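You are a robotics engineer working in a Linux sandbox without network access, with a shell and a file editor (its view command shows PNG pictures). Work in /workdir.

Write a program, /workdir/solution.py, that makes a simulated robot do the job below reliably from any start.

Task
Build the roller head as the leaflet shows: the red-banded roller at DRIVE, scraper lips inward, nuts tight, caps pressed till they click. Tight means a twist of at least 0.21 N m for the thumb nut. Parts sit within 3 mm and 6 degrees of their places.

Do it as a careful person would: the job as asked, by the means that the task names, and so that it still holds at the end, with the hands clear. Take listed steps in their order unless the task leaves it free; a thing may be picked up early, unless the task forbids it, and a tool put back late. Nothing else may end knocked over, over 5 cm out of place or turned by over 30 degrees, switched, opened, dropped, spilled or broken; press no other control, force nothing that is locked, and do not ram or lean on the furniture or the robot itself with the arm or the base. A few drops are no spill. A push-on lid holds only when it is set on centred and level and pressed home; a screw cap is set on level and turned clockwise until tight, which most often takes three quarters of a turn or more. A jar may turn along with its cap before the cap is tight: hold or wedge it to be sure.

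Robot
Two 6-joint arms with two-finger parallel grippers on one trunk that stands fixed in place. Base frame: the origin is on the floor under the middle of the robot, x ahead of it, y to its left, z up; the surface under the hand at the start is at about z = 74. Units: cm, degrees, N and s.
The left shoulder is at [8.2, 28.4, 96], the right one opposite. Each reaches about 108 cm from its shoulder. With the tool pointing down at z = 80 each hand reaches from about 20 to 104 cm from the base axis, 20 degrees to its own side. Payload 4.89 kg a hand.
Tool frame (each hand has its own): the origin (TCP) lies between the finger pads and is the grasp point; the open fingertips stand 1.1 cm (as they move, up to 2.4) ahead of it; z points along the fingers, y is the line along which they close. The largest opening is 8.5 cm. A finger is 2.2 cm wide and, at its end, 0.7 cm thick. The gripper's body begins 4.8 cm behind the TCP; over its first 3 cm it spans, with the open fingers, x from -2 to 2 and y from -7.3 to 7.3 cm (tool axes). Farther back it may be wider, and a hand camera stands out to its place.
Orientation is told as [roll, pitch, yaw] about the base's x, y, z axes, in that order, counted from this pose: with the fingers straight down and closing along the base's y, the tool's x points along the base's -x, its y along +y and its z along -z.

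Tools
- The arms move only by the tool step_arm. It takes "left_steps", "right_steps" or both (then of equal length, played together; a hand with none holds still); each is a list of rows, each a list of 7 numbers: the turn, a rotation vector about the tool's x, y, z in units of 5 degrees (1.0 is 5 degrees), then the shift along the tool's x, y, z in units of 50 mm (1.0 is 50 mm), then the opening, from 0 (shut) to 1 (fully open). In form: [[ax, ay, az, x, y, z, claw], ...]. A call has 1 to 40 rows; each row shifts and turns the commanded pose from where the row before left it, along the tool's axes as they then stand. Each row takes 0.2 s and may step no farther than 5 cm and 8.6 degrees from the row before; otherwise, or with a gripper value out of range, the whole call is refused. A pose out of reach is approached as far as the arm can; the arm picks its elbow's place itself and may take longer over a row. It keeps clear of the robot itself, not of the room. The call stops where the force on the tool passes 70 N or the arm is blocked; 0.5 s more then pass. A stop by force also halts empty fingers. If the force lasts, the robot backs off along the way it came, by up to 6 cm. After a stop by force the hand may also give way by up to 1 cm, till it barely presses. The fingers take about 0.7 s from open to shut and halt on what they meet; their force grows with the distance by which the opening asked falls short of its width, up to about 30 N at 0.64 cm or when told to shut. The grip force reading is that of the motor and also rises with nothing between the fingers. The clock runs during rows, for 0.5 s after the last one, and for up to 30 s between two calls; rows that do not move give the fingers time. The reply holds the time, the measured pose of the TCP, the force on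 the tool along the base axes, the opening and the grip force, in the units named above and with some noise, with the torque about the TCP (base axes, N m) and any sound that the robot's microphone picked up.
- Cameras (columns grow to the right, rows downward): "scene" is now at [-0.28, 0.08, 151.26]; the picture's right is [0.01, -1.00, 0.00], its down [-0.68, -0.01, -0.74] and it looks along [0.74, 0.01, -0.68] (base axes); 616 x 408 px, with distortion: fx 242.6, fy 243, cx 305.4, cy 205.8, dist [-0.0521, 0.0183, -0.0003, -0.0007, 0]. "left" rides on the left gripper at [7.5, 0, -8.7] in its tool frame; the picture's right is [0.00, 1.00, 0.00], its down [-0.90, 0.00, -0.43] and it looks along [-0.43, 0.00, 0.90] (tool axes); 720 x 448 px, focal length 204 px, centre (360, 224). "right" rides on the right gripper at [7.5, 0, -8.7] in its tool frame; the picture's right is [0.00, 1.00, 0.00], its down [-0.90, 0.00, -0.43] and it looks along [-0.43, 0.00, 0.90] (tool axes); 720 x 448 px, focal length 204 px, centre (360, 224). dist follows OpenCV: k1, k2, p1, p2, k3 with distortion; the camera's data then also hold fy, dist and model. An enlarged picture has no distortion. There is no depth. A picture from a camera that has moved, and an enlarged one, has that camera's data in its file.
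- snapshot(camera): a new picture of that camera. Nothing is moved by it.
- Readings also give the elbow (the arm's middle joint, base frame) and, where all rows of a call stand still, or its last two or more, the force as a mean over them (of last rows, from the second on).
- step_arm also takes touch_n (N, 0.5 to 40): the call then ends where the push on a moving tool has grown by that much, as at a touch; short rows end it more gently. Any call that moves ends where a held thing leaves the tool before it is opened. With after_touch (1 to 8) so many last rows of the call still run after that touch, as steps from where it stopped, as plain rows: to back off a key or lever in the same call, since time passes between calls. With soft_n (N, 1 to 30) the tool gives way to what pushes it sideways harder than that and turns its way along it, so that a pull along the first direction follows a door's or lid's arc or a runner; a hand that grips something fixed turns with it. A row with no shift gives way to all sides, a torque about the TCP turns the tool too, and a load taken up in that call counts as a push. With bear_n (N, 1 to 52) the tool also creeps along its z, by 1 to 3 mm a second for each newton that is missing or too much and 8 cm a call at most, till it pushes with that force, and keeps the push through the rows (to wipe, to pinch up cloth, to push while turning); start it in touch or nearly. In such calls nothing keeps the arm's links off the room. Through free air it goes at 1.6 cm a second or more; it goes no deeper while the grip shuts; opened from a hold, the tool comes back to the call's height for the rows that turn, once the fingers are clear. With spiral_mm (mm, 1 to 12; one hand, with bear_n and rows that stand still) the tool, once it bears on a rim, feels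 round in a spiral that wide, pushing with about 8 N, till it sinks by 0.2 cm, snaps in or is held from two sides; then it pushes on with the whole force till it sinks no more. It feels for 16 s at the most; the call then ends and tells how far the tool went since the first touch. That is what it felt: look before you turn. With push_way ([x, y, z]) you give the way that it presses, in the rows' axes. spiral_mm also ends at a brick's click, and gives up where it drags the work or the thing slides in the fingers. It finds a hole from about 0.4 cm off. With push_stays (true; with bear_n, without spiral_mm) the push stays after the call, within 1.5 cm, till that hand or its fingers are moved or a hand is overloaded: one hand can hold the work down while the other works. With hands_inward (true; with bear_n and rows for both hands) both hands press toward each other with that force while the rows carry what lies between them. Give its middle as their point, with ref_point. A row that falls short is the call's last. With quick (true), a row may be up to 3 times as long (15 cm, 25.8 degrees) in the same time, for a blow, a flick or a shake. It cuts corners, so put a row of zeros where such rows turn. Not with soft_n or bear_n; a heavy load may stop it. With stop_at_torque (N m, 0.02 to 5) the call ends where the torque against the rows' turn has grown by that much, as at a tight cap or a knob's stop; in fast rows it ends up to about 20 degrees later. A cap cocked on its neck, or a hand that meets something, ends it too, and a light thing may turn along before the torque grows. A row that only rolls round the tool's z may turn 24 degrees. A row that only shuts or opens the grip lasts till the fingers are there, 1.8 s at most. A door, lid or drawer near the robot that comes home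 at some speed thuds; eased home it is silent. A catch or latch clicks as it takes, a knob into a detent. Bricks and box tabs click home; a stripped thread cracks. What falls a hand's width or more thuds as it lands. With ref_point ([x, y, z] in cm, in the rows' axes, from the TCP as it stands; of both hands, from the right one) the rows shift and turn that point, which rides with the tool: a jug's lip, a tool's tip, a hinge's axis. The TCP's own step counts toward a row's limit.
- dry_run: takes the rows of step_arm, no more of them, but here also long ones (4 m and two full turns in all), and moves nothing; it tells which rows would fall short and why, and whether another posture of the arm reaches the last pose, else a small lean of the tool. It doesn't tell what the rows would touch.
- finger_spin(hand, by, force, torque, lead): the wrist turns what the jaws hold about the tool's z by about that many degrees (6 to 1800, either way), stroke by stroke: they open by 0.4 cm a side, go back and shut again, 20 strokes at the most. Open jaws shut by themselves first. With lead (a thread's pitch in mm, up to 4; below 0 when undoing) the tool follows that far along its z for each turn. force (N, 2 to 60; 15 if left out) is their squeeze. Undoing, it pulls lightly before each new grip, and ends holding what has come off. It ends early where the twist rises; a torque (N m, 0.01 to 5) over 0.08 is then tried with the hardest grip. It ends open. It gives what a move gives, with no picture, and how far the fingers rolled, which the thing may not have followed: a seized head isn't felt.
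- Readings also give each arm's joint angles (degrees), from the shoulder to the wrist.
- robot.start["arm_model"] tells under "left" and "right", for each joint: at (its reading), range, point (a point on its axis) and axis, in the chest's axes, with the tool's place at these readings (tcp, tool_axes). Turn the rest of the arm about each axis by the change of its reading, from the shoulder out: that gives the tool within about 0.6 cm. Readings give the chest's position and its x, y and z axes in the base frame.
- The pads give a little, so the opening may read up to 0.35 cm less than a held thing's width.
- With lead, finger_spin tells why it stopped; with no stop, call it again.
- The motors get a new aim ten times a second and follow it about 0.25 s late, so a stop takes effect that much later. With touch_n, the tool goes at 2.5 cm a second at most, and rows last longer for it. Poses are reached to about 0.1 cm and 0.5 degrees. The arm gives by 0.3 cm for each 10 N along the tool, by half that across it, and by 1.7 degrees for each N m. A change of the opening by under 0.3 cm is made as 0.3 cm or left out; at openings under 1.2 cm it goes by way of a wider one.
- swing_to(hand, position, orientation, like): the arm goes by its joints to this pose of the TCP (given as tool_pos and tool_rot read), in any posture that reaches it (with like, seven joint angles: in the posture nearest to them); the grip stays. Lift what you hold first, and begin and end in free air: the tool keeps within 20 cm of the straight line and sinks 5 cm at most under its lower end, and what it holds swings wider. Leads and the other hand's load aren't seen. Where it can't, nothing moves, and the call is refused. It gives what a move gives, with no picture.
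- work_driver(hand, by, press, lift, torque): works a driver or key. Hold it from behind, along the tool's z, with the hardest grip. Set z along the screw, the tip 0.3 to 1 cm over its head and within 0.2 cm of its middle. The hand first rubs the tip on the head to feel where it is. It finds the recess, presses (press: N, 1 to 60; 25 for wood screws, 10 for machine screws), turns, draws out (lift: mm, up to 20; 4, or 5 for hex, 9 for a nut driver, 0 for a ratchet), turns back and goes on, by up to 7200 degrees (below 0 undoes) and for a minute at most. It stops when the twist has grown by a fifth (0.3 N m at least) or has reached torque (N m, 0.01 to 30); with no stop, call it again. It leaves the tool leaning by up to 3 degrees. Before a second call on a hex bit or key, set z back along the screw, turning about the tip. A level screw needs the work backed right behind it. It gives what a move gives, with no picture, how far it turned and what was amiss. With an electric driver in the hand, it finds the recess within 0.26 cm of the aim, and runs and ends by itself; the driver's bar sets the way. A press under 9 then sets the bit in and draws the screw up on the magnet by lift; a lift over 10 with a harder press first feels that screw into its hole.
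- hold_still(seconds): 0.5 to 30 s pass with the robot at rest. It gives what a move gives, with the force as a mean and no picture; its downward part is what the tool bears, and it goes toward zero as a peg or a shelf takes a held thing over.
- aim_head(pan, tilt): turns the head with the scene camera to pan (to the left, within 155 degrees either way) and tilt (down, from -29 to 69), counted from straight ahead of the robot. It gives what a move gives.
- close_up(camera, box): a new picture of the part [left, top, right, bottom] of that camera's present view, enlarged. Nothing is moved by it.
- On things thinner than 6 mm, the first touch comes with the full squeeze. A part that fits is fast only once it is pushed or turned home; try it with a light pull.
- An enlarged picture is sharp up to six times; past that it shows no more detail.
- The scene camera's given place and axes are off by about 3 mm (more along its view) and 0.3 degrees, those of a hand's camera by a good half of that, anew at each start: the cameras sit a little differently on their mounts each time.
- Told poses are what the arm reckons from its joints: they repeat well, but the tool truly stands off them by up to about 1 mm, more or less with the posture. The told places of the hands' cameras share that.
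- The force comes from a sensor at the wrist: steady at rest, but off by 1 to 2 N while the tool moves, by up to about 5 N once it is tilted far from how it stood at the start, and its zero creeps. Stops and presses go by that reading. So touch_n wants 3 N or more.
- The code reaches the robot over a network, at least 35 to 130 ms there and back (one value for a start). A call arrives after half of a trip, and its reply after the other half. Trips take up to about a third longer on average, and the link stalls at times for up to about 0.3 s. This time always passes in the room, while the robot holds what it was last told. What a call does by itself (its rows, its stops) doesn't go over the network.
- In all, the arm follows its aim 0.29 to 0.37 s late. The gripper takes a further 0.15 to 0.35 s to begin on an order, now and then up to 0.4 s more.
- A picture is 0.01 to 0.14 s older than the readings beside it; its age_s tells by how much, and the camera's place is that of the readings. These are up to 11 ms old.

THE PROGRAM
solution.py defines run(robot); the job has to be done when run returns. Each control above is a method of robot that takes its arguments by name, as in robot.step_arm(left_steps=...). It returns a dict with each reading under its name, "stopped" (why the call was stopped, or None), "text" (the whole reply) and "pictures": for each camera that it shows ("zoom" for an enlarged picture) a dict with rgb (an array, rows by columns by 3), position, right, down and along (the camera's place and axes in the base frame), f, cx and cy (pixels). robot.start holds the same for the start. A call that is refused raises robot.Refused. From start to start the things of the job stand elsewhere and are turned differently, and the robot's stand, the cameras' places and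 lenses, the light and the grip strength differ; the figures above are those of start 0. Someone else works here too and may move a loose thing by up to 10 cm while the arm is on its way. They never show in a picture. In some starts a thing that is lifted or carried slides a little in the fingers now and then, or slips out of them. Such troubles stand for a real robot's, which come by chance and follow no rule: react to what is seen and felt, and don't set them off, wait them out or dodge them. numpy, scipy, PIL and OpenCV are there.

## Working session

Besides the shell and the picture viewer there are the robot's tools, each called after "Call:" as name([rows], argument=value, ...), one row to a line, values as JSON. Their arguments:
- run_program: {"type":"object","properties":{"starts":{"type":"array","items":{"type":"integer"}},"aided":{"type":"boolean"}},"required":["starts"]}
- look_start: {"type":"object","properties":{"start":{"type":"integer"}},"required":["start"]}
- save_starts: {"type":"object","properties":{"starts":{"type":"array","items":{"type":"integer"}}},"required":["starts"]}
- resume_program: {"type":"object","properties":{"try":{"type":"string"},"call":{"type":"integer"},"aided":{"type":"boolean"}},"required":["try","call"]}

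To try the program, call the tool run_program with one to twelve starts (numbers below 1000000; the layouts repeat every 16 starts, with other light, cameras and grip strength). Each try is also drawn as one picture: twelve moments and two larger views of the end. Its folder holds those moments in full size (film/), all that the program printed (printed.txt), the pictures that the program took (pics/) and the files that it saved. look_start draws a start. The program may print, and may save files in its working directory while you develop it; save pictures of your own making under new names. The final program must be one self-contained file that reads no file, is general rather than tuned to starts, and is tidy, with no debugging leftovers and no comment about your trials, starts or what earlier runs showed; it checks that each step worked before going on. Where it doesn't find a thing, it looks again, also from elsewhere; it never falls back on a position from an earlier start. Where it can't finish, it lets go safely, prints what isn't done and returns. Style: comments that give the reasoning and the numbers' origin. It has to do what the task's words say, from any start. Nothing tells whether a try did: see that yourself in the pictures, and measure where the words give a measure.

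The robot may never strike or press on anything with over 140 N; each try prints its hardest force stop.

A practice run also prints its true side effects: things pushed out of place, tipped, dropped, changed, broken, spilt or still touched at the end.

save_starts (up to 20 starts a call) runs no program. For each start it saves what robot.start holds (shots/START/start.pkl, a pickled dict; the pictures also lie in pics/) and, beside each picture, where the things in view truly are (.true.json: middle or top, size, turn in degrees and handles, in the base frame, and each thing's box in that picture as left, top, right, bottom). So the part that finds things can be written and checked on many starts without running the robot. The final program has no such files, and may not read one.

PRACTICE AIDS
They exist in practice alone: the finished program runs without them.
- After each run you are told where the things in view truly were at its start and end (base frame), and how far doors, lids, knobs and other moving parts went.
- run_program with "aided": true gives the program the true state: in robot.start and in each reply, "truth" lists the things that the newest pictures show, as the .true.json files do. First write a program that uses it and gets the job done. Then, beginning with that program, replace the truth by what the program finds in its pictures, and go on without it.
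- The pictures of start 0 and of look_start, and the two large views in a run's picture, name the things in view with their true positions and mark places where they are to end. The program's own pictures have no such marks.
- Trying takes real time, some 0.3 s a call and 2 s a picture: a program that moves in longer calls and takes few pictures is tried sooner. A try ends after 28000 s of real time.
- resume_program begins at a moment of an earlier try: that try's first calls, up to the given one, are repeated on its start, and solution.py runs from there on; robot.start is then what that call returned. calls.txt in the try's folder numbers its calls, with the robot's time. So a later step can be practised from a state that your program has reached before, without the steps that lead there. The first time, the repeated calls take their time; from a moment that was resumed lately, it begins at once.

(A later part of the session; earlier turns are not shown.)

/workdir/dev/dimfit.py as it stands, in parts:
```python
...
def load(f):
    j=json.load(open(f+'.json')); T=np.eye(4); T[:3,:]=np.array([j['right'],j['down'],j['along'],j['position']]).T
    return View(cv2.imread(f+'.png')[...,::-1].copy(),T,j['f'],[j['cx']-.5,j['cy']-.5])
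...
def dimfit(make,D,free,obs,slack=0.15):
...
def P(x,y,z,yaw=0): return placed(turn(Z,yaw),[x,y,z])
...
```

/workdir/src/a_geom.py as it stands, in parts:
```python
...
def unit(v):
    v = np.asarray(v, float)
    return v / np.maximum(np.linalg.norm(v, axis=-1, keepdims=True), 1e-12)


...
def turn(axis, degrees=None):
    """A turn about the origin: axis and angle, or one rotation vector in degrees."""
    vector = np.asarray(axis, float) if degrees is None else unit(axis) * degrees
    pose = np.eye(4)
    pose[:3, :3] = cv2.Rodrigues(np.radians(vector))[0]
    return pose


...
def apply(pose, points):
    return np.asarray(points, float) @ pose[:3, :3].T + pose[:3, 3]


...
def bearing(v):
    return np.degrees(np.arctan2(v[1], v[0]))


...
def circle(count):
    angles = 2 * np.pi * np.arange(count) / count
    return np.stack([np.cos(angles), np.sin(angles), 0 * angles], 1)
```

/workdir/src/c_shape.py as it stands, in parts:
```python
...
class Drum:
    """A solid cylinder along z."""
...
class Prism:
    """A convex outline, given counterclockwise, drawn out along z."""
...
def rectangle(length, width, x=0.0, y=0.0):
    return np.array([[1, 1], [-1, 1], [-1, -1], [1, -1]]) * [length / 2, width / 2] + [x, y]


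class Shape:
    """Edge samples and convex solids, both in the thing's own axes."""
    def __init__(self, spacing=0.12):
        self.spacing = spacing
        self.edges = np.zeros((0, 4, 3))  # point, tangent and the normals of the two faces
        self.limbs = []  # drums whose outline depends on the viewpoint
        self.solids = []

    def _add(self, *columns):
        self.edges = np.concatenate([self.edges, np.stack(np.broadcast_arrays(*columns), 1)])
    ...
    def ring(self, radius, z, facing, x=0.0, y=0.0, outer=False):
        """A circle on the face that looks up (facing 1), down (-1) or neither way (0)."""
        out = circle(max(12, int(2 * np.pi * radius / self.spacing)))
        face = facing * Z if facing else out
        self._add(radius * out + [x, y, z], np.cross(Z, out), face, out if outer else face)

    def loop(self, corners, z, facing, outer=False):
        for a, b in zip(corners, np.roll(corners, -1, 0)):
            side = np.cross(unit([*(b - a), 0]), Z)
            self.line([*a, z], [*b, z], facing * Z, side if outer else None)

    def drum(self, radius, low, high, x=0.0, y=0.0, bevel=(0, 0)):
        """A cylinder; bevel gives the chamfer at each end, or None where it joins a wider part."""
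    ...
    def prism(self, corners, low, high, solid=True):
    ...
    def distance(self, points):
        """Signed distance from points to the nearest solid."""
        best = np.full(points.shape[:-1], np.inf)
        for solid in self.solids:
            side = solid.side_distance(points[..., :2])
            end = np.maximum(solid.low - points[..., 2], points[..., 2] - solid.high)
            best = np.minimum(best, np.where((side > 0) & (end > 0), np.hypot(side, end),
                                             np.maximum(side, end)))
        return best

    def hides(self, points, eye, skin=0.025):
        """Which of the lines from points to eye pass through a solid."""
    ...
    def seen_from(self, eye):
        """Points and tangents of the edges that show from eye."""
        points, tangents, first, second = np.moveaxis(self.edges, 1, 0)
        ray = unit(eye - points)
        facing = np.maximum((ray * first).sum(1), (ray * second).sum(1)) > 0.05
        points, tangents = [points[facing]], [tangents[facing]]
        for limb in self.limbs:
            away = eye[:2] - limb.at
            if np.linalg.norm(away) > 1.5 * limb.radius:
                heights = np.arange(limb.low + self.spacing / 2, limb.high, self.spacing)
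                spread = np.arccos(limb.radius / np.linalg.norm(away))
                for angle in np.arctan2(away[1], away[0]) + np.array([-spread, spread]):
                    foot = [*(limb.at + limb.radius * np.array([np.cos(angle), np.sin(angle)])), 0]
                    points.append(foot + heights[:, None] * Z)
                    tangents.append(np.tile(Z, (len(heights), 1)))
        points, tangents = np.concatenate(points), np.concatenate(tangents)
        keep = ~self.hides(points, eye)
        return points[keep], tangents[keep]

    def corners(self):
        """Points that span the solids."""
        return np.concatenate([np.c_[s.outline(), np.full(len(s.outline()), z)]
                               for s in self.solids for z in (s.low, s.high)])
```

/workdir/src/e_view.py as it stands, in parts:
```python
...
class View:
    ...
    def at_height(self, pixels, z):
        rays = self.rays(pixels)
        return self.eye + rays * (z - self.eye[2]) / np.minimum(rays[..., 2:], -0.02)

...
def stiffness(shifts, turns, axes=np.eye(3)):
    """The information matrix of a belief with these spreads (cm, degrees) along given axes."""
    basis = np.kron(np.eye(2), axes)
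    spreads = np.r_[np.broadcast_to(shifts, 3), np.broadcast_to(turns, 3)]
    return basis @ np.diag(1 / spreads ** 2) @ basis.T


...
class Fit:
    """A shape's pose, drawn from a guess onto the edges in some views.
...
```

View /workdir/dev/a.png

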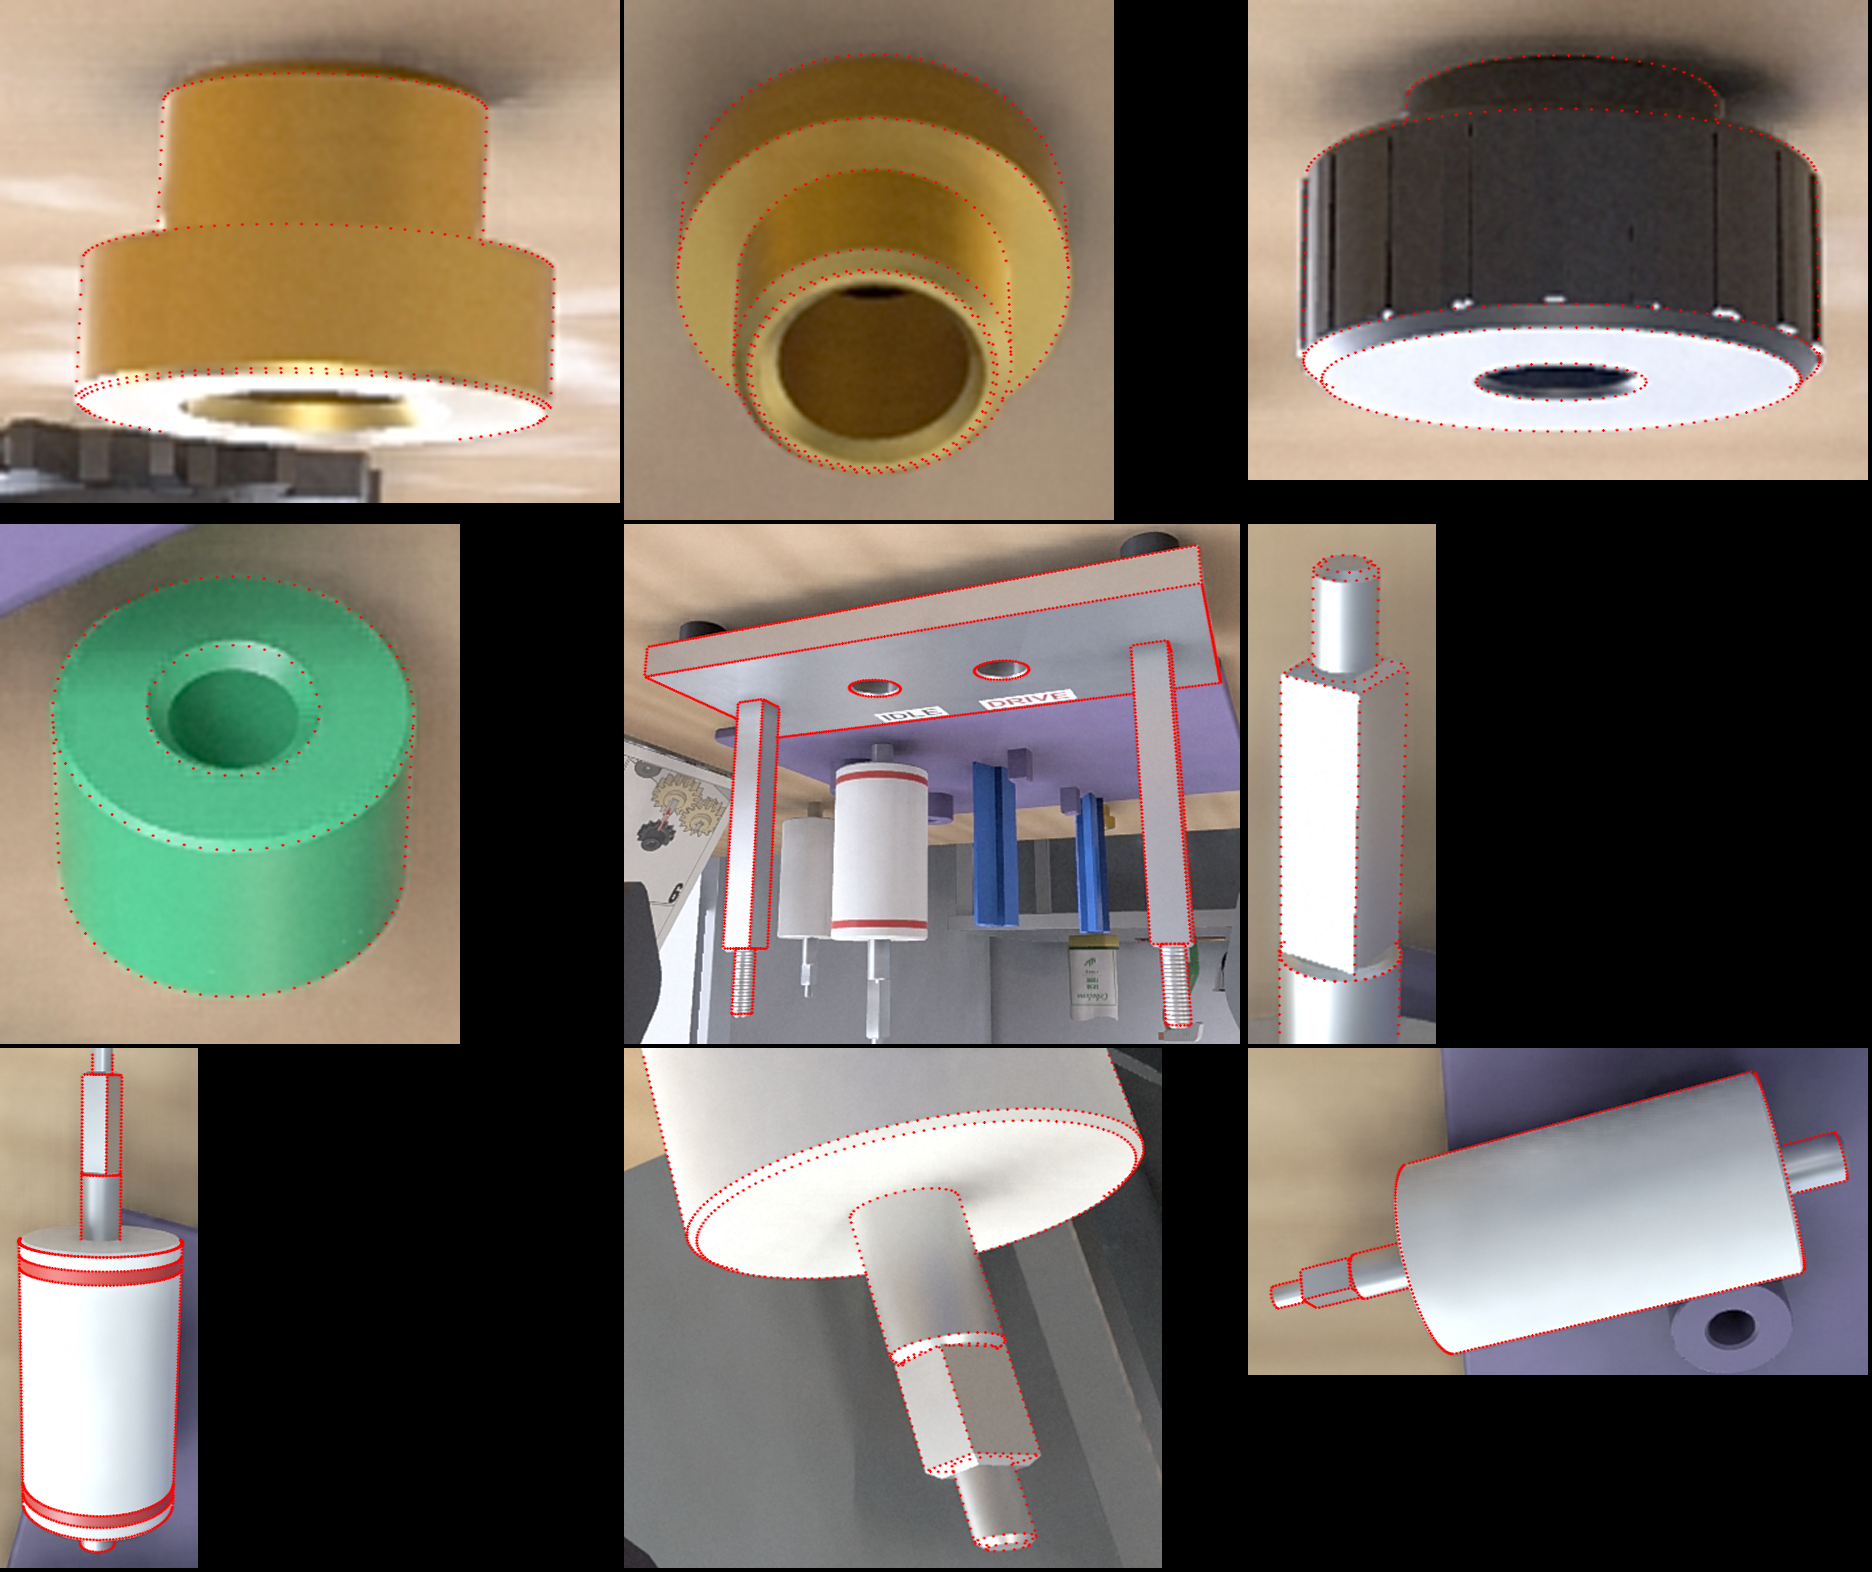

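```bash
cd /workdir; cat > src/d_parts.py <<'E'
# ---------------------------------------------------------------------------
# The kit.  Sizes were measured by fitting these models to close-up pictures.
# Every part's z points up as built, from its underside.  The frame's x points toward DRIVE.
# ---------------------------------------------------------------------------

AXLE, POST = 2.6, 8.0  # distance of the roller axes and of the posts from the frame's middle
BASE_TOP, SHOULDER, STUD_TOP = 2.2, 12.1, 14.6
PLATE_TOP = SHOULDER + 1.0
ROLLER_FOOT = BASE_TOP + 0.8 - 1.6  # the barrel rests on the bush's flange
SQUARE_FOOT = 12.6  # on a roller, where the square for the gears begins
TOOTH = 360 / 16
MAT_TOP = 0.8


def toothed(count, flank):
    """The outline of a wheel whose tooth has these (radius, half width) pairs."""
    half = [(np.sqrt(radius ** 2 - width ** 2), width, 0) for radius, width in flank]
    tooth = [(x, -y, 0) for x, y, _ in half] + half[::-1]
    return np.concatenate([apply(turn(Z, 360 * i / count), tooth)[:, :2] for i in range(count)])


def frame_shape():
    shape = Shape(0.15)
    shape.prism(rectangle(20, 9), 1.0, BASE_TOP)
    shape.solids.append(Prism(rectangle(19, 8), 0, 1.0))
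    for end in (1, -1):
        shape.ring(1.0, BASE_TOP, 1, end * AXLE)
        shape.prism(rectangle(1.2, 1.2, end * POST), BASE_TOP, SHOULDER)
        shape.drum(0.38, SHOULDER, STUD_TOP, end * POST, bevel=(None, 0.1))
    return shape


def bush_shape():
    shape = Shape(0.07)
    shape.drum(0.9, 0, 1.0, bevel=(0.1, None))
    shape.drum(1.3, 1.0, 1.8, bevel=(0, 0.04))
    shape.ring(0.75, 1.8, 1)
    shape.bore(0.62, 1.67, 1, 1.8)
    shape.bore(0.62, 0.12, -1, 0)
    return shape


def roller_shape(square_top, banded):
    shape = Shape(0.1)
    shape.drum(0.6, 0, 1.6, bevel=(0.1, None))
    shape.drum(2.5, 1.6, 10.6, bevel=(0.1, 0.1))
    shape.drum(0.6, 10.6, SQUARE_FOOT, bevel=(None, 0.09))
    shape.prism(rectangle(0.83, 0.83), SQUARE_FOOT, square_top)
    shape.drum(0.3, square_top, square_top + 1, bevel=(None, 0.07))
    for z in (2.1, 2.5, 9.7, 10.1) if banded else ():
        shape.ring(2.5, z, 0)
    return shape


def scraper_shape():
    """The lip points along x; the two ends are alike."""
    shape = Shape(0.12)
    body, lip = rectangle(2, 2), np.array([[1, -0.5], [2.76, -0.09], [2.76, 0.09], [1, 0.5]])
    shape.prism(np.concatenate([body[:4], lip]), 0, 9.6, solid=False)
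    shape.solids += [Prism(body, 0, 9.6), Prism(lip, 0, 9.6)]
    shape.loop(rectangle(1.25, 1.25), 0, -1)
    shape.loop(rectangle(1.25, 1.25), 9.6, 1)
    return shape


def plate_shape():
    shape = Shape(0.12)
    shape.prism(rectangle(19.4, 5.4), 0, 1.0)
    for end, (z, facing) in itertools.product((1, -1), ((0, -1), (1.0, 1))):
        shape.ring(0.99, z, facing, end * AXLE)
        shape.ring(0.52, z, facing, end * POST)
    return shape


def nut_shape():
    shape = Shape(0.07)
    shape.drum(0.85, 0, 0.4, bevel=(0, None))
    shape.drum(1.4, 0.4, 1.6, bevel=(0.1, 0.1))
    shape.ring(0.46, 1.6, 1)
    shape.ring(0.46, 0, -1)
    return shape


def wheel_shape(outline, thickness, hub, bevel):
    """A gear or the sprocket: a toothed disc, a hub on top and a square bore."""
    shape = Shape(0.08)
    shape.loop(outline, thickness, 1)
    shape.loop(outline, 0, -1)
    radii = np.linalg.norm(outline, axis=1)
    shape.solids.append(Drum(radii.min(), 0, thickness))
    shape.bulk.append(Drum(radii.max(), 0, thickness))
    shape.drum(hub, thickness, 1.4, bevel=(None, bevel))
    shape.loop(rectangle(0.86, 0.86), 1.4, 1)
    shape.loop(rectangle(0.86, 0.86), 0, -1)
    return shape


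def cap_shape():
    shape = Shape(0.06)
    shape.drum(0.9, 0, 1.4, bevel=(0, 0.2))
    shape.ring(0.44, 0, -1)
    shape.bore(0.32, 0.12, -1, 0)
    return shape


def mat_shape(for_rollers):
    """Either mat, x pointing away from the robot, with the holders that stand up from it."""
    shape = Shape(0.3)
    shape.prism(rectangle(26, 26), 0, MAT_TOP)
    for end in (1, -1):
        if for_rollers:
            shape.drum(1.55, MAT_TOP, MAT_TOP + 1.4, 9.0, 5.3 * end, bevel=(None, 0))
            shape.prism(rectangle(1, 1, -1.5, 1.5 + 5.5 * end), MAT_TOP, MAT_TOP + 1.5)
        else:
            shape.prism(rectangle(7.4, 0.8, 8.0, 5.2 * end), MAT_TOP, MAT_TOP + 1.0)
    return shape


class Kind:
    """A sort of part.

    repeat   degrees after which it looks the same about its axis (0: it is round)
    grips    (height on its axis, width, bearings of the closing line or None for any,
              how far the fingertips may pass that point)
    """

    def __init__(self, name, shape, colour, repeat, grips):
        self.name, self.shape, self.colour, self.repeat, self.grips = name, shape, colour, repeat, grips
        self.hull = shape.corners()
        self.height = self.hull[:, 2].max()
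        self.middle = Z * self.height / 2
        self.radius = np.linalg.norm(self.hull - self.middle, axis=1).max()
        self.skin = shape.skin()


def roller_kind(name, square_top, banded):
    return Kind(name, roller_shape(square_top, banded), "white", 90,
                [(12.0, 1.2, None, (0.4, 0.9)), (8.0, 5.0, None, (0.9,)), (6.3, 5.0, None, (0.9,))])


FRAME = Kind("frame", frame_shape(), "white", 180, [])
BUSH = Kind("bush", bush_shape(), "bronze", 0, [(1.4, 2.6, None, (0.15, 0.35, 0.6))])
DRIVE = roller_kind("drive roller", 15.4, True)
IDLE = roller_kind("idle roller", 14.0, False)
SCRAPER = Kind("scraper", scraper_shape(), "blue", 360, [])
PLATE = Kind("plate", plate_shape(), "white", 180, [])
NUT = Kind("nut", nut_shape(), "black", 0, [(1.0, 2.8, None, (0.15, 0.4, 0.6))])
GEAR = Kind("gear", wheel_shape(toothed(16, [(2.2, 0.27), (2.6, 0.2), (2.9, 0.095)]), 1.0, 1.3, 0),
            "cream", 90, [])
SPROCKET = Kind("sprocket", wheel_shape(toothed(13, [(1.75, 0.31), (2.2, 0.09)]), 0.4, 1.2, 0.06),
                "black", 360, [])
RED_CAP = Kind("red cap", cap_shape(), "red", 0, [(0.7, 1.8, None, (0.1, 0.3, 0.5))])
GREEN_CAP = Kind("green cap", RED_CAP.shape, "green", 0, RED_CAP.grips)


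E
python3 - <<'E'
import re
p='/workdir/src/c_shape.py'; s=open(p).read()
s=s.replace("""        self.solids = []

""","""        self.bores = []  # circles at the foot of a hole's chamfer, with the height of its mouth
        self.solids = []
        self.bulk = []  # solids that get in the way but hide little, such as a ring of teeth

""",1)
s=s.replace("""    def loop(self""","""    def bore(self, radius, z, facing, mouth):
        self.bores.append((radius, z, facing, mouth))

    def loop(self""",1)
s=s.replace("""        for solid in self.solids:
            side = solid.side_distance""","""        for solid in self.solids + self.bulk:
            side = solid.side_distance""")
s=s.replace("""        keep = ~self.hides(points, eye)
        return points[keep], tangents[keep]
""","""        keep = ~self.hides(points, eye)
        points, tangents = [points[keep]], [tangents[keep]]
        for radius, z, facing, mouth in self.bores:
            if facing * unit(eye - mouth * Z)[2] > 0.72:  # the whole 45 degree chamfer shows
                out = circle(int(2 * np.pi * radius / self.spacing))
                points.append(radius * out + z * Z)
                tangents.append(np.cross(Z, out))
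        return np.concatenate(points), np.concatenate(tangents)
""")
s=s.replace("""                               for s in self.solids for z in (s.low, s.high)])
""","""                               for s in self.solids + self.bulk for z in (s.low, s.high)])

    def skin(self, spacing=1.0):
        \"\"\"Points all over the sides of the solids.\"\"\"
        points = []
        for solid in self.solids + self.bulk:
            outline = solid.outline()
            rim = np.concatenate([np.linspace(a, b, int(np.linalg.norm(b - a) / spacing) + 1, False)
                                  for a, b in zip(outline, np.roll(outline, -1, 0))])
            for z in np.linspace(solid.low, solid.high, int((solid.high - solid.low) / spacing) + 2):
                points.append(np.c_[rim, np.full(len(rim), z)])
        points = np.concatenate(points)
        return points[np.unique(np.round(points / 0.4), axis=0, return_index=True)[1]]
""")
open(p,'w').write(s)
E
cat > dev/t4.py <<'E'
import sys,pickle,json; sys.path.insert(0,'dev')
from dimfit import *
A=lambda i:load('runs/003_start0/pics/%03d_zoom'%i); B=lambda i:load('runs/006_start14/pics/%03d_zoom'%i); C=lambda i:load('runs/006_start13/pics/%03d_zoom'%i)
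def lm(D):
    s=Shape(.1507); s.prism(rectangle(26,D['W']),0,.8)
    for k in '12':
        s.drum(D['r'],.8,D['h'],D['rx'],D['ry'+k],bevel=(None,0)); s.ring(D['b'],D['h'],1,D['rx'],D['ry'+k]); s.prism(rectangle(1,1,D['px'],D['py'+k]),.8,D['ph'])
    return s
def rm(D):
    s=Shape(.1507); s.prism(rectangle(26,D['W']),0,.8)
    for k in '12': s.prism(rectangle(D['l'],D['w'],D['x'],D['y'+k]),.8,1.8)
    return s
def g(v,px):
    c=v.at_height(np.array(px),74.8); o=c.mean(0); return P(o[0],o[1],74,bearing(c[2]+c[3]-c[0]-c[1]))
D=dict(W=26,r=1.55,h=2.2,b=.65,rx=9,ry1=5.4,ry2=-5.2,px=-1.5,py1=7,py2=-4,ph=2.3)
p1=g(C(13),[[168,76],[541,70],[495,366],[227,366]]); p2=g(B(29),[[110,27],[465,2],[452,305],[190,318]])
p1=Fit(lm(D),p1,[C(13)],.4,stiffness([1,1,.1],[.1,.1,3])).pose;p2=Fit(lm(D),p2,[B(29)],.4,stiffness([1,1,.1],[.1,.1,3])).pose
ims=dimfit(lm,D,list(D),[(C(13),p1),(C(10),p1),(B(29),p2)],.2)
D=dict(W=26,l=7.4,w=.8,x=8,y1=5.2,y2=-5.2); p=g(B(23),[[146,50],[560,52],[502,372],[198,372]])
ims2=dimfit(rm,D,['W','x','y1','y2','w'],[(B(23),p)],.3)
cv2.imwrite('dev/a.png',np.hstack([ims[1],ims[2],ims2[0]]))
E
python3 dev/t4.py | sed 's/\] \[\[.*$/]/'
```

```text
{'W': 25.624, 'r': 1.64, 'h': 2.581, 'b': 0.649, 'rx': 8.403, 'ry1': 5.139, 'ry2': -5.188, 'px': -1.499, 'py1': 6.611, 'py2': -4.2, 'ph': 2.595} [0.56 0.57 0.68]
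{'W': 25.115, 'x': 8.042, 'y1': 5.226, 'y2': -5.298, 'w': 0.701} [0.59]
```

```bash
cd /workdir && ls && ls src dev runs && wc -l src/* dev/*.py
```

```text
dev
pics
runs
shots
solution.py
src
start0
dev:
a.png
b.png
dimfit.py
dimfit2.py
dims.py
lay.png
lay.py
mont.py
t1.py
t2.py
t3.py
t4.py
xlib.py

runs:
002_start0
003_start0
004_start13
005_start0
005_start1
006_start13
006_start14

src:
a_geom.py
b_kin.py
c_shape.py
d_parts.py
e_view.py
   99 src/a_geom.py
   78 src/b_kin.py
  175 src/c_shape.py
  155 src/d_parts.py
  169 src/e_view.py
   71 dev/dimfit.py
   44 dev/dimfit2.py
   29 dev/dims.py
   14 dev/lay.py
   12 dev/mont.py
   16 dev/t1.py
    9 dev/t2.py
   19 dev/t3.py
   21 dev/t4.py
   69 dev/xlib.py
  980 total
```

```bash
cd /workdir && cat src/a_geom.py src/b_kin.py src/c_shape.py
```

```text
import itertools

import cv2
import numpy as np
from scipy.spatial.transform import Rotation

# ---------------------------------------------------------------------------
# Poses: 4 x 4 matrices in cm, angles in degrees
# ---------------------------------------------------------------------------

X, Y, Z = np.eye(3)
HANDS = ("left", "right")
DOWN = np.diag([-1.0, 1.0, -1.0, 1.0])  # the tool's axes at roll, pitch, yaw 0


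def unit(v):
    v = np.asarray(v, float)
    return v / np.maximum(np.linalg.norm(v, axis=-1, keepdims=True), 1e-12)


def shift(*v):
    pose = np.eye(4)
    pose[:3, 3] = v[0] if len(v) == 1 else v
    return pose


def turn(axis, degrees=None):
    """A turn about the origin: axis and angle, or one rotation vector in degrees."""
    vector = np.asarray(axis, float) if degrees is None else unit(axis) * degrees
    pose = np.eye(4)
    pose[:3, :3] = cv2.Rodrigues(np.radians(vector))[0]
    return pose


def turn_about(point, axis, degrees=None):
    return shift(point) @ turn(axis, degrees) @ shift(-np.asarray(point))


def turn_onto(a, b):
    """The shortest turn that takes direction a to direction b."""
    a, b = unit(a), unit(b)
    axis = np.cross(a, b)
    if np.linalg.norm(axis) < 1e-9:
        axis = np.cross(a, X if abs(a[0]) < 0.9 else Y)
    return turn(axis, angle_between(a, b))


def inverse(pose):
    out = np.eye(4)
    out[:3, :3] = pose[:3, :3].T
    out[:3, 3] = -pose[:3, :3].T @ pose[:3, 3]
    return out


def apply(pose, points):
    return np.asarray(points, float) @ pose[:3, :3].T + pose[:3, 3]


def placed(pose, position):
    out = pose.copy()
    out[:3, 3] = position
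    return out


def turn_vector(pose):
    return np.degrees(Rotation.from_matrix(pose[:3, :3]).as_rotvec())


def angle_between(a, b):
    return np.degrees(np.arccos(np.clip(unit(a) @ unit(b), -1, 1)))


def bearing(v):
    return np.degrees(np.arctan2(v[1], v[0]))


def wrap(angle, period=360.0):
    return (angle + period / 2) % period - period / 2


def gap(a, b):
    """Distance and angle between two poses."""
    return np.linalg.norm(a[:3, 3] - b[:3, 3]), np.linalg.norm(turn_vector(inverse(a) @ b))


def between(a, b, step=4.5, swing=8.0):
    """Evenly spaced poses after a, up to and with b."""
    distance, angle = gap(a, b)
    count = int(max(1, np.ceil(distance / step - 1e-6), np.ceil(angle / swing - 1e-6)))
    vector = turn_vector(inverse(a) @ b)
    return [placed(a @ turn(vector * k), a[:3, 3] + k * (b[:3, 3] - a[:3, 3]))
            for k in np.arange(1, count + 1) / count]


def circle(count):
    angles = 2 * np.pi * np.arange(count) / count
    return np.stack([np.cos(angles), np.sin(angles), 0 * angles], 1)


# ---------------------------------------------------------------------------
# Arm kinematics
# ---------------------------------------------------------------------------

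class Linkage:
    """Closed-form kinematics of one arm, with the lengths read from the robot's arm model.

    Joint 1 swings a vertical plane, joints 2 to 4 bend in it, 5 and 6 aim and roll the tool.
    """

    def __init__(self, hand, start):
        model = start["arm_model"][hand]
        points = np.array(model["point"]) + start["chest position"]
        tcp = np.array(model["tcp"]) + start["chest position"]
        across = unit(model["axis"][1])
        self.side = 1.0 if hand == "left" else -1.0
        self.base = points[0]

        def in_plane(a, b):
            return np.linalg.norm(np.cross(b - a, across))

        self.upper = in_plane(points[1], points[3])
        self.fore = in_plane(points[3], points[4])
        self.offset = (points[5] - self.base) @ across
        self.wrist = np.linalg.norm(points[6] - points[5] - ((points[6] - points[5]) @ unit(
            model["axis"][6])) * unit(model["axis"][6]))
        self.tool = abs((tcp - points[5]) @ unit(model["axis"][6]))
        self.limits = np.array(model["range"])[[0, 1, 3, 4, 5, 6]]

    def joints(self, poses):
        """Joint angles for an array of tool poses; nan where the arm is too short."""
        poses = np.asarray(poses)
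        along, closing = poses[..., :3, 2], poses[..., :3, 1]
        centre = poses[..., :3, 3] - self.tool * along - self.base
        with np.errstate(invalid="ignore"):
            swing = np.arctan2(centre[..., 1], centre[..., 0]) - np.arcsin(
                self.offset / np.hypot(centre[..., 0], centre[..., 1]))
            out = np.stack([np.cos(swing), np.sin(swing), 0 * swing], -1)
            across = np.cross(Z, out)
            fifth = unit(np.cross(along, across))
            wrist = centre - self.wrist * fifth
            r, h = (wrist * out).sum(-1), wrist[..., 2]
            elbow = np.arccos((r * r + h * h - self.upper ** 2 - self.fore ** 2)
                              / (2 * self.upper * self.fore))
        lift = np.arctan2(r, h) - np.arctan2(self.fore * np.sin(elbow),
                                             self.upper + self.fore * np.cos(elbow))
        pitch = lift + elbow + np.arctan2(fifth[..., 2], (fifth * out).sum(-1))
        yaw = np.arccos(np.clip(-self.side * (along * across).sum(-1), -1, 1))
        roll = np.arctan2((closing * fifth).sum(-1), (closing * np.cross(fifth, along)).sum(-1))
        return np.degrees(np.stack([-self.side * swing, lift, elbow, pitch, yaw,
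                                    -self.side * roll], -1))

    def frames(self, joints):
        """Tool poses, and the elbow and the three wrist points, for an array of joint angles."""
        swing, lift, elbow, pitch, yaw, roll = np.moveaxis(np.radians(joints), -1, 0)[..., None]
        swing, roll = -self.side * swing, -self.side * roll
        out = np.cos(swing) * X + np.sin(swing) * Y
        across = np.cross(Z, out)
        knee = self.base + self.upper * (np.sin(lift) * out + np.cos(lift) * Z)
        first = knee + self.fore * (np.sin(lift + elbow) * out + np.cos(lift + elbow) * Z)
        second = first + self.offset * across
        rise = pitch - lift - elbow
        fifth = np.cos(rise) * out + np.sin(rise) * Z
        third = second + self.wrist * fifth
        along = np.sin(yaw) * np.cross(across, fifth) - self.side * np.cos(yaw) * across
        closing = np.sin(roll) * fifth + np.cos(roll) * np.cross(fifth, along)
        poses = np.zeros(along.shape[:-1] + (4, 4))
        poses[..., :3, :] = np.stack([np.cross(closing, along), closing, along,
                                      third + self.tool * along], -1)
        poses[..., 3, 3] = 1
        return poses, np.stack([knee, first, second, third], -2)

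    def usable(self, joints):
        """Inside the limits, and clear of the stretched elbow and the aligned wrist."""
        inside = ((joints > self.limits[:, 0] + 4) & (joints < self.limits[:, 1] - 4)).all(-1)
        return inside & (joints[..., 2] > 14) & (abs(joints[..., 4] - 90) < 68)


# ---------------------------------------------------------------------------
# Shapes: the edges that a camera sees, and the solids that hide or get in the way
# ---------------------------------------------------------------------------

class Drum:
    """A solid cylinder along z."""

    def __init__(self, radius, low, high, x=0.0, y=0.0):
        self.radius, self.low, self.high, self.at = radius, low, high, np.array([x, y])

    def side_distance(self, xy):
        return np.hypot(xy[..., 0] - self.at[0], xy[..., 1] - self.at[1]) - self.radius

    def side_span(self, xy, ray, skin):
        xy = xy - self.at
        a = np.maximum((ray * ray).sum(-1), 1e-12)
        b = (xy * ray).sum(-1) / a
        root = b * b - ((xy * xy).sum(-1) - (self.radius - skin) ** 2) / a
        half = np.sqrt(np.maximum(root, 0))
        return -b - half, np.where(root > 0, half - b, -np.inf)

    def outline(self):
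        return self.at + self.radius * circle(16)[:, :2]


class Prism:
    """A convex outline, given counterclockwise, drawn out along z."""

    def __init__(self, corners, low, high):
        self.corners, self.low, self.high = np.array(corners, float), low, high
        sides = unit(np.roll(self.corners, -1, 0) - self.corners)
        self.normals = np.stack([sides[:, 1], -sides[:, 0]], 1)
        self.reach = (self.normals * self.corners).sum(1)

    def side_distance(self, xy):
        beyond = xy @ self.normals.T - self.reach
        if len(self.reach) == 4:  # near enough for the corners of boxes
            outside = np.linalg.norm(np.maximum(beyond, 0), axis=-1)
            return np.where(outside > 0, outside, beyond.max(-1))
        return beyond.max(-1)

    def side_span(self, xy, ray, skin):
        rate = ray @ self.normals.T
        rate = np.where(abs(rate) < 1e-9, 1e-9, rate)
        at = (self.reach - skin - xy @ self.normals.T) / rate
        return np.where(rate < 0, at, -np.inf).max(-1), np.where(rate > 0, at, np.inf).min(-1)

    def outline(self):
        return self.corners


def rectangle(length, width, x=0.0, y=0.0):
    return np.array([[1, 1], [-1, 1], [-1, -1], [1, -1]]) * [length / 2, width / 2] + [x, y]


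class Shape:
    """Edge samples and convex solids, both in the thing's own axes."""

    def __init__(self, spacing=0.12):
        self.spacing = spacing
        self.edges = np.zeros((0, 4, 3))  # point, tangent and the normals of the two faces
        self.limbs = []  # drums whose outline depends on the viewpoint
        self.bores = []  # circles at the foot of a hole's chamfer, with the height of its mouth
        self.solids = []
        self.bulk = []  # solids that get in the way but hide little, such as a ring of teeth

    def _add(self, *columns):
        self.edges = np.concatenate([self.edges, np.stack(np.broadcast_arrays(*columns), 1)])

    def line(self, a, b, face, other=None):
        a, b = np.array(a, float), np.array(b, float)
        count = max(2, int(np.linalg.norm(b - a) / self.spacing))
        along = (np.arange(count)[:, None] + 0.7) / (count + 0.4)
        self._add(a + along * (b - a), unit(b - a), face, face if other is None else other)

    def ring(self, radius, z, facing, x=0.0, y=0.0, outer=False):
        """A circle on the face that looks up (facing 1), down (-1) or neither way (0)."""
        out = circle(max(12, int(2 * np.pi * radius / self.spacing)))
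        face = facing * Z if facing else out
        self._add(radius * out + [x, y, z], np.cross(Z, out), face, out if outer else face)

    def bore(self, radius, z, facing, mouth):
        self.bores.append((radius, z, facing, mouth))

    def loop(self, corners, z, facing, outer=False):
        for a, b in zip(corners, np.roll(corners, -1, 0)):
            side = np.cross(unit([*(b - a), 0]), Z)
            self.line([*a, z], [*b, z], facing * Z, side if outer else None)

    def drum(self, radius, low, high, x=0.0, y=0.0, bevel=(0, 0)):
        """A cylinder; bevel gives the chamfer at each end, or None where it joins a wider part."""
        ends = [low + (bevel[0] or 0), high - (bevel[1] or 0)]
        self.limbs.append(Drum(radius, *ends, x, y))
        self.solids.append(self.limbs[-1])
        for end, z, chamfer, facing in zip(ends, (low, high), bevel, (-1, 1)):
            self.ring(radius, end, 0 if chamfer is None else facing, x, y, outer=True)
            if chamfer:
                self.ring(radius - chamfer, z, facing, x, y)
                self.solids.append(Drum(radius - chamfer, min(z, end), max(z, end), x, y))

    def prism(self, corners, low, high, solid=True):
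        self.loop(corners, low, -1, outer=True)
        self.loop(corners, high, 1, outer=True)
        sides = np.cross(unit(np.c_[np.roll(corners, -1, 0) - corners, 0 * corners[:, 0]]), Z)
        for corner, after, before in zip(corners, sides, np.roll(sides, 1, 0)):
            self.line([*corner, low], [*corner, high], after, before)
        if solid:
            self.solids.append(Prism(corners, low, high))

    def distance(self, points):
        """Signed distance from points to the nearest solid."""
        best = np.full(points.shape[:-1], np.inf)
        for solid in self.solids + self.bulk:
            side = solid.side_distance(points[..., :2])
            end = np.maximum(solid.low - points[..., 2], points[..., 2] - solid.high)
            best = np.minimum(best, np.where((side > 0) & (end > 0), np.hypot(side, end),
                                             np.maximum(side, end)))
        return best

    def hides(self, points, eye, skin=0.025):
        """Which of the lines from points to eye pass through a solid."""
        ray = eye - points
        rise = np.where(abs(ray[:, 2]) < 1e-9, 1e-9, ray[:, 2])
        hidden = np.zeros(len(points), bool)
        for solid in self.solids:
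            enter, leave = solid.side_span(points[:, :2], ray[:, :2], skin)
            low = (solid.low + skin - points[:, 2]) / rise
            high = (solid.high - skin - points[:, 2]) / rise
            hidden |= (np.maximum(np.maximum(enter, np.minimum(low, high)), 0)
                       < np.minimum(np.minimum(leave, np.maximum(low, high)), 1))
        return hidden

    def seen_from(self, eye):
        """Points and tangents of the edges that show from eye."""
        points, tangents, first, second = np.moveaxis(self.edges, 1, 0)
        ray = unit(eye - points)
        facing = np.maximum((ray * first).sum(1), (ray * second).sum(1)) > 0.05
        points, tangents = [points[facing]], [tangents[facing]]
        for limb in self.limbs:
            away = eye[:2] - limb.at
            if np.linalg.norm(away) > 1.5 * limb.radius:
                heights = np.arange(limb.low + self.spacing / 2, limb.high, self.spacing)
                spread = np.arccos(limb.radius / np.linalg.norm(away))
                for angle in np.arctan2(away[1], away[0]) + np.array([-spread, spread]):
                    foot = [*(limb.at + limb.radius * np.array([np.cos(angle), np.sin(angle)])), 0]
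                    points.append(foot + heights[:, None] * Z)
                    tangents.append(np.tile(Z, (len(heights), 1)))
        points, tangents = np.concatenate(points), np.concatenate(tangents)
        keep = ~self.hides(points, eye)
        points, tangents = [points[keep]], [tangents[keep]]
        for radius, z, facing, mouth in self.bores:
            if facing * unit(eye - mouth * Z)[2] > 0.72:  # the whole 45 degree chamfer shows
                out = circle(int(2 * np.pi * radius / self.spacing))
                points.append(radius * out + z * Z)
                tangents.append(np.cross(Z, out))
        return np.concatenate(points), np.concatenate(tangents)

    def corners(self):
        """Points that span the solids."""
        return np.concatenate([np.c_[s.outline(), np.full(len(s.outline()), z)]
                               for s in self.solids + self.bulk for z in (s.low, s.high)])

    def skin(self, spacing=1.0):
        """Points all over the sides of the solids."""
        points = []
        for solid in self.solids + self.bulk:
            outline = solid.outline()
            rim = np.concatenate([np.linspace(a, b, int(np.linalg.norm(b - a) / spacing) + 1, False)
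                                  for a, b in zip(outline, np.roll(outline, -1, 0))])
            for z in np.linspace(solid.low, solid.high, int((solid.high - solid.low) / spacing) + 2):
                points.append(np.c_[rim, np.full(len(rim), z)])
        points = np.concatenate(points)
        return points[np.unique(np.round(points / 0.4), axis=0, return_index=True)[1]]
```

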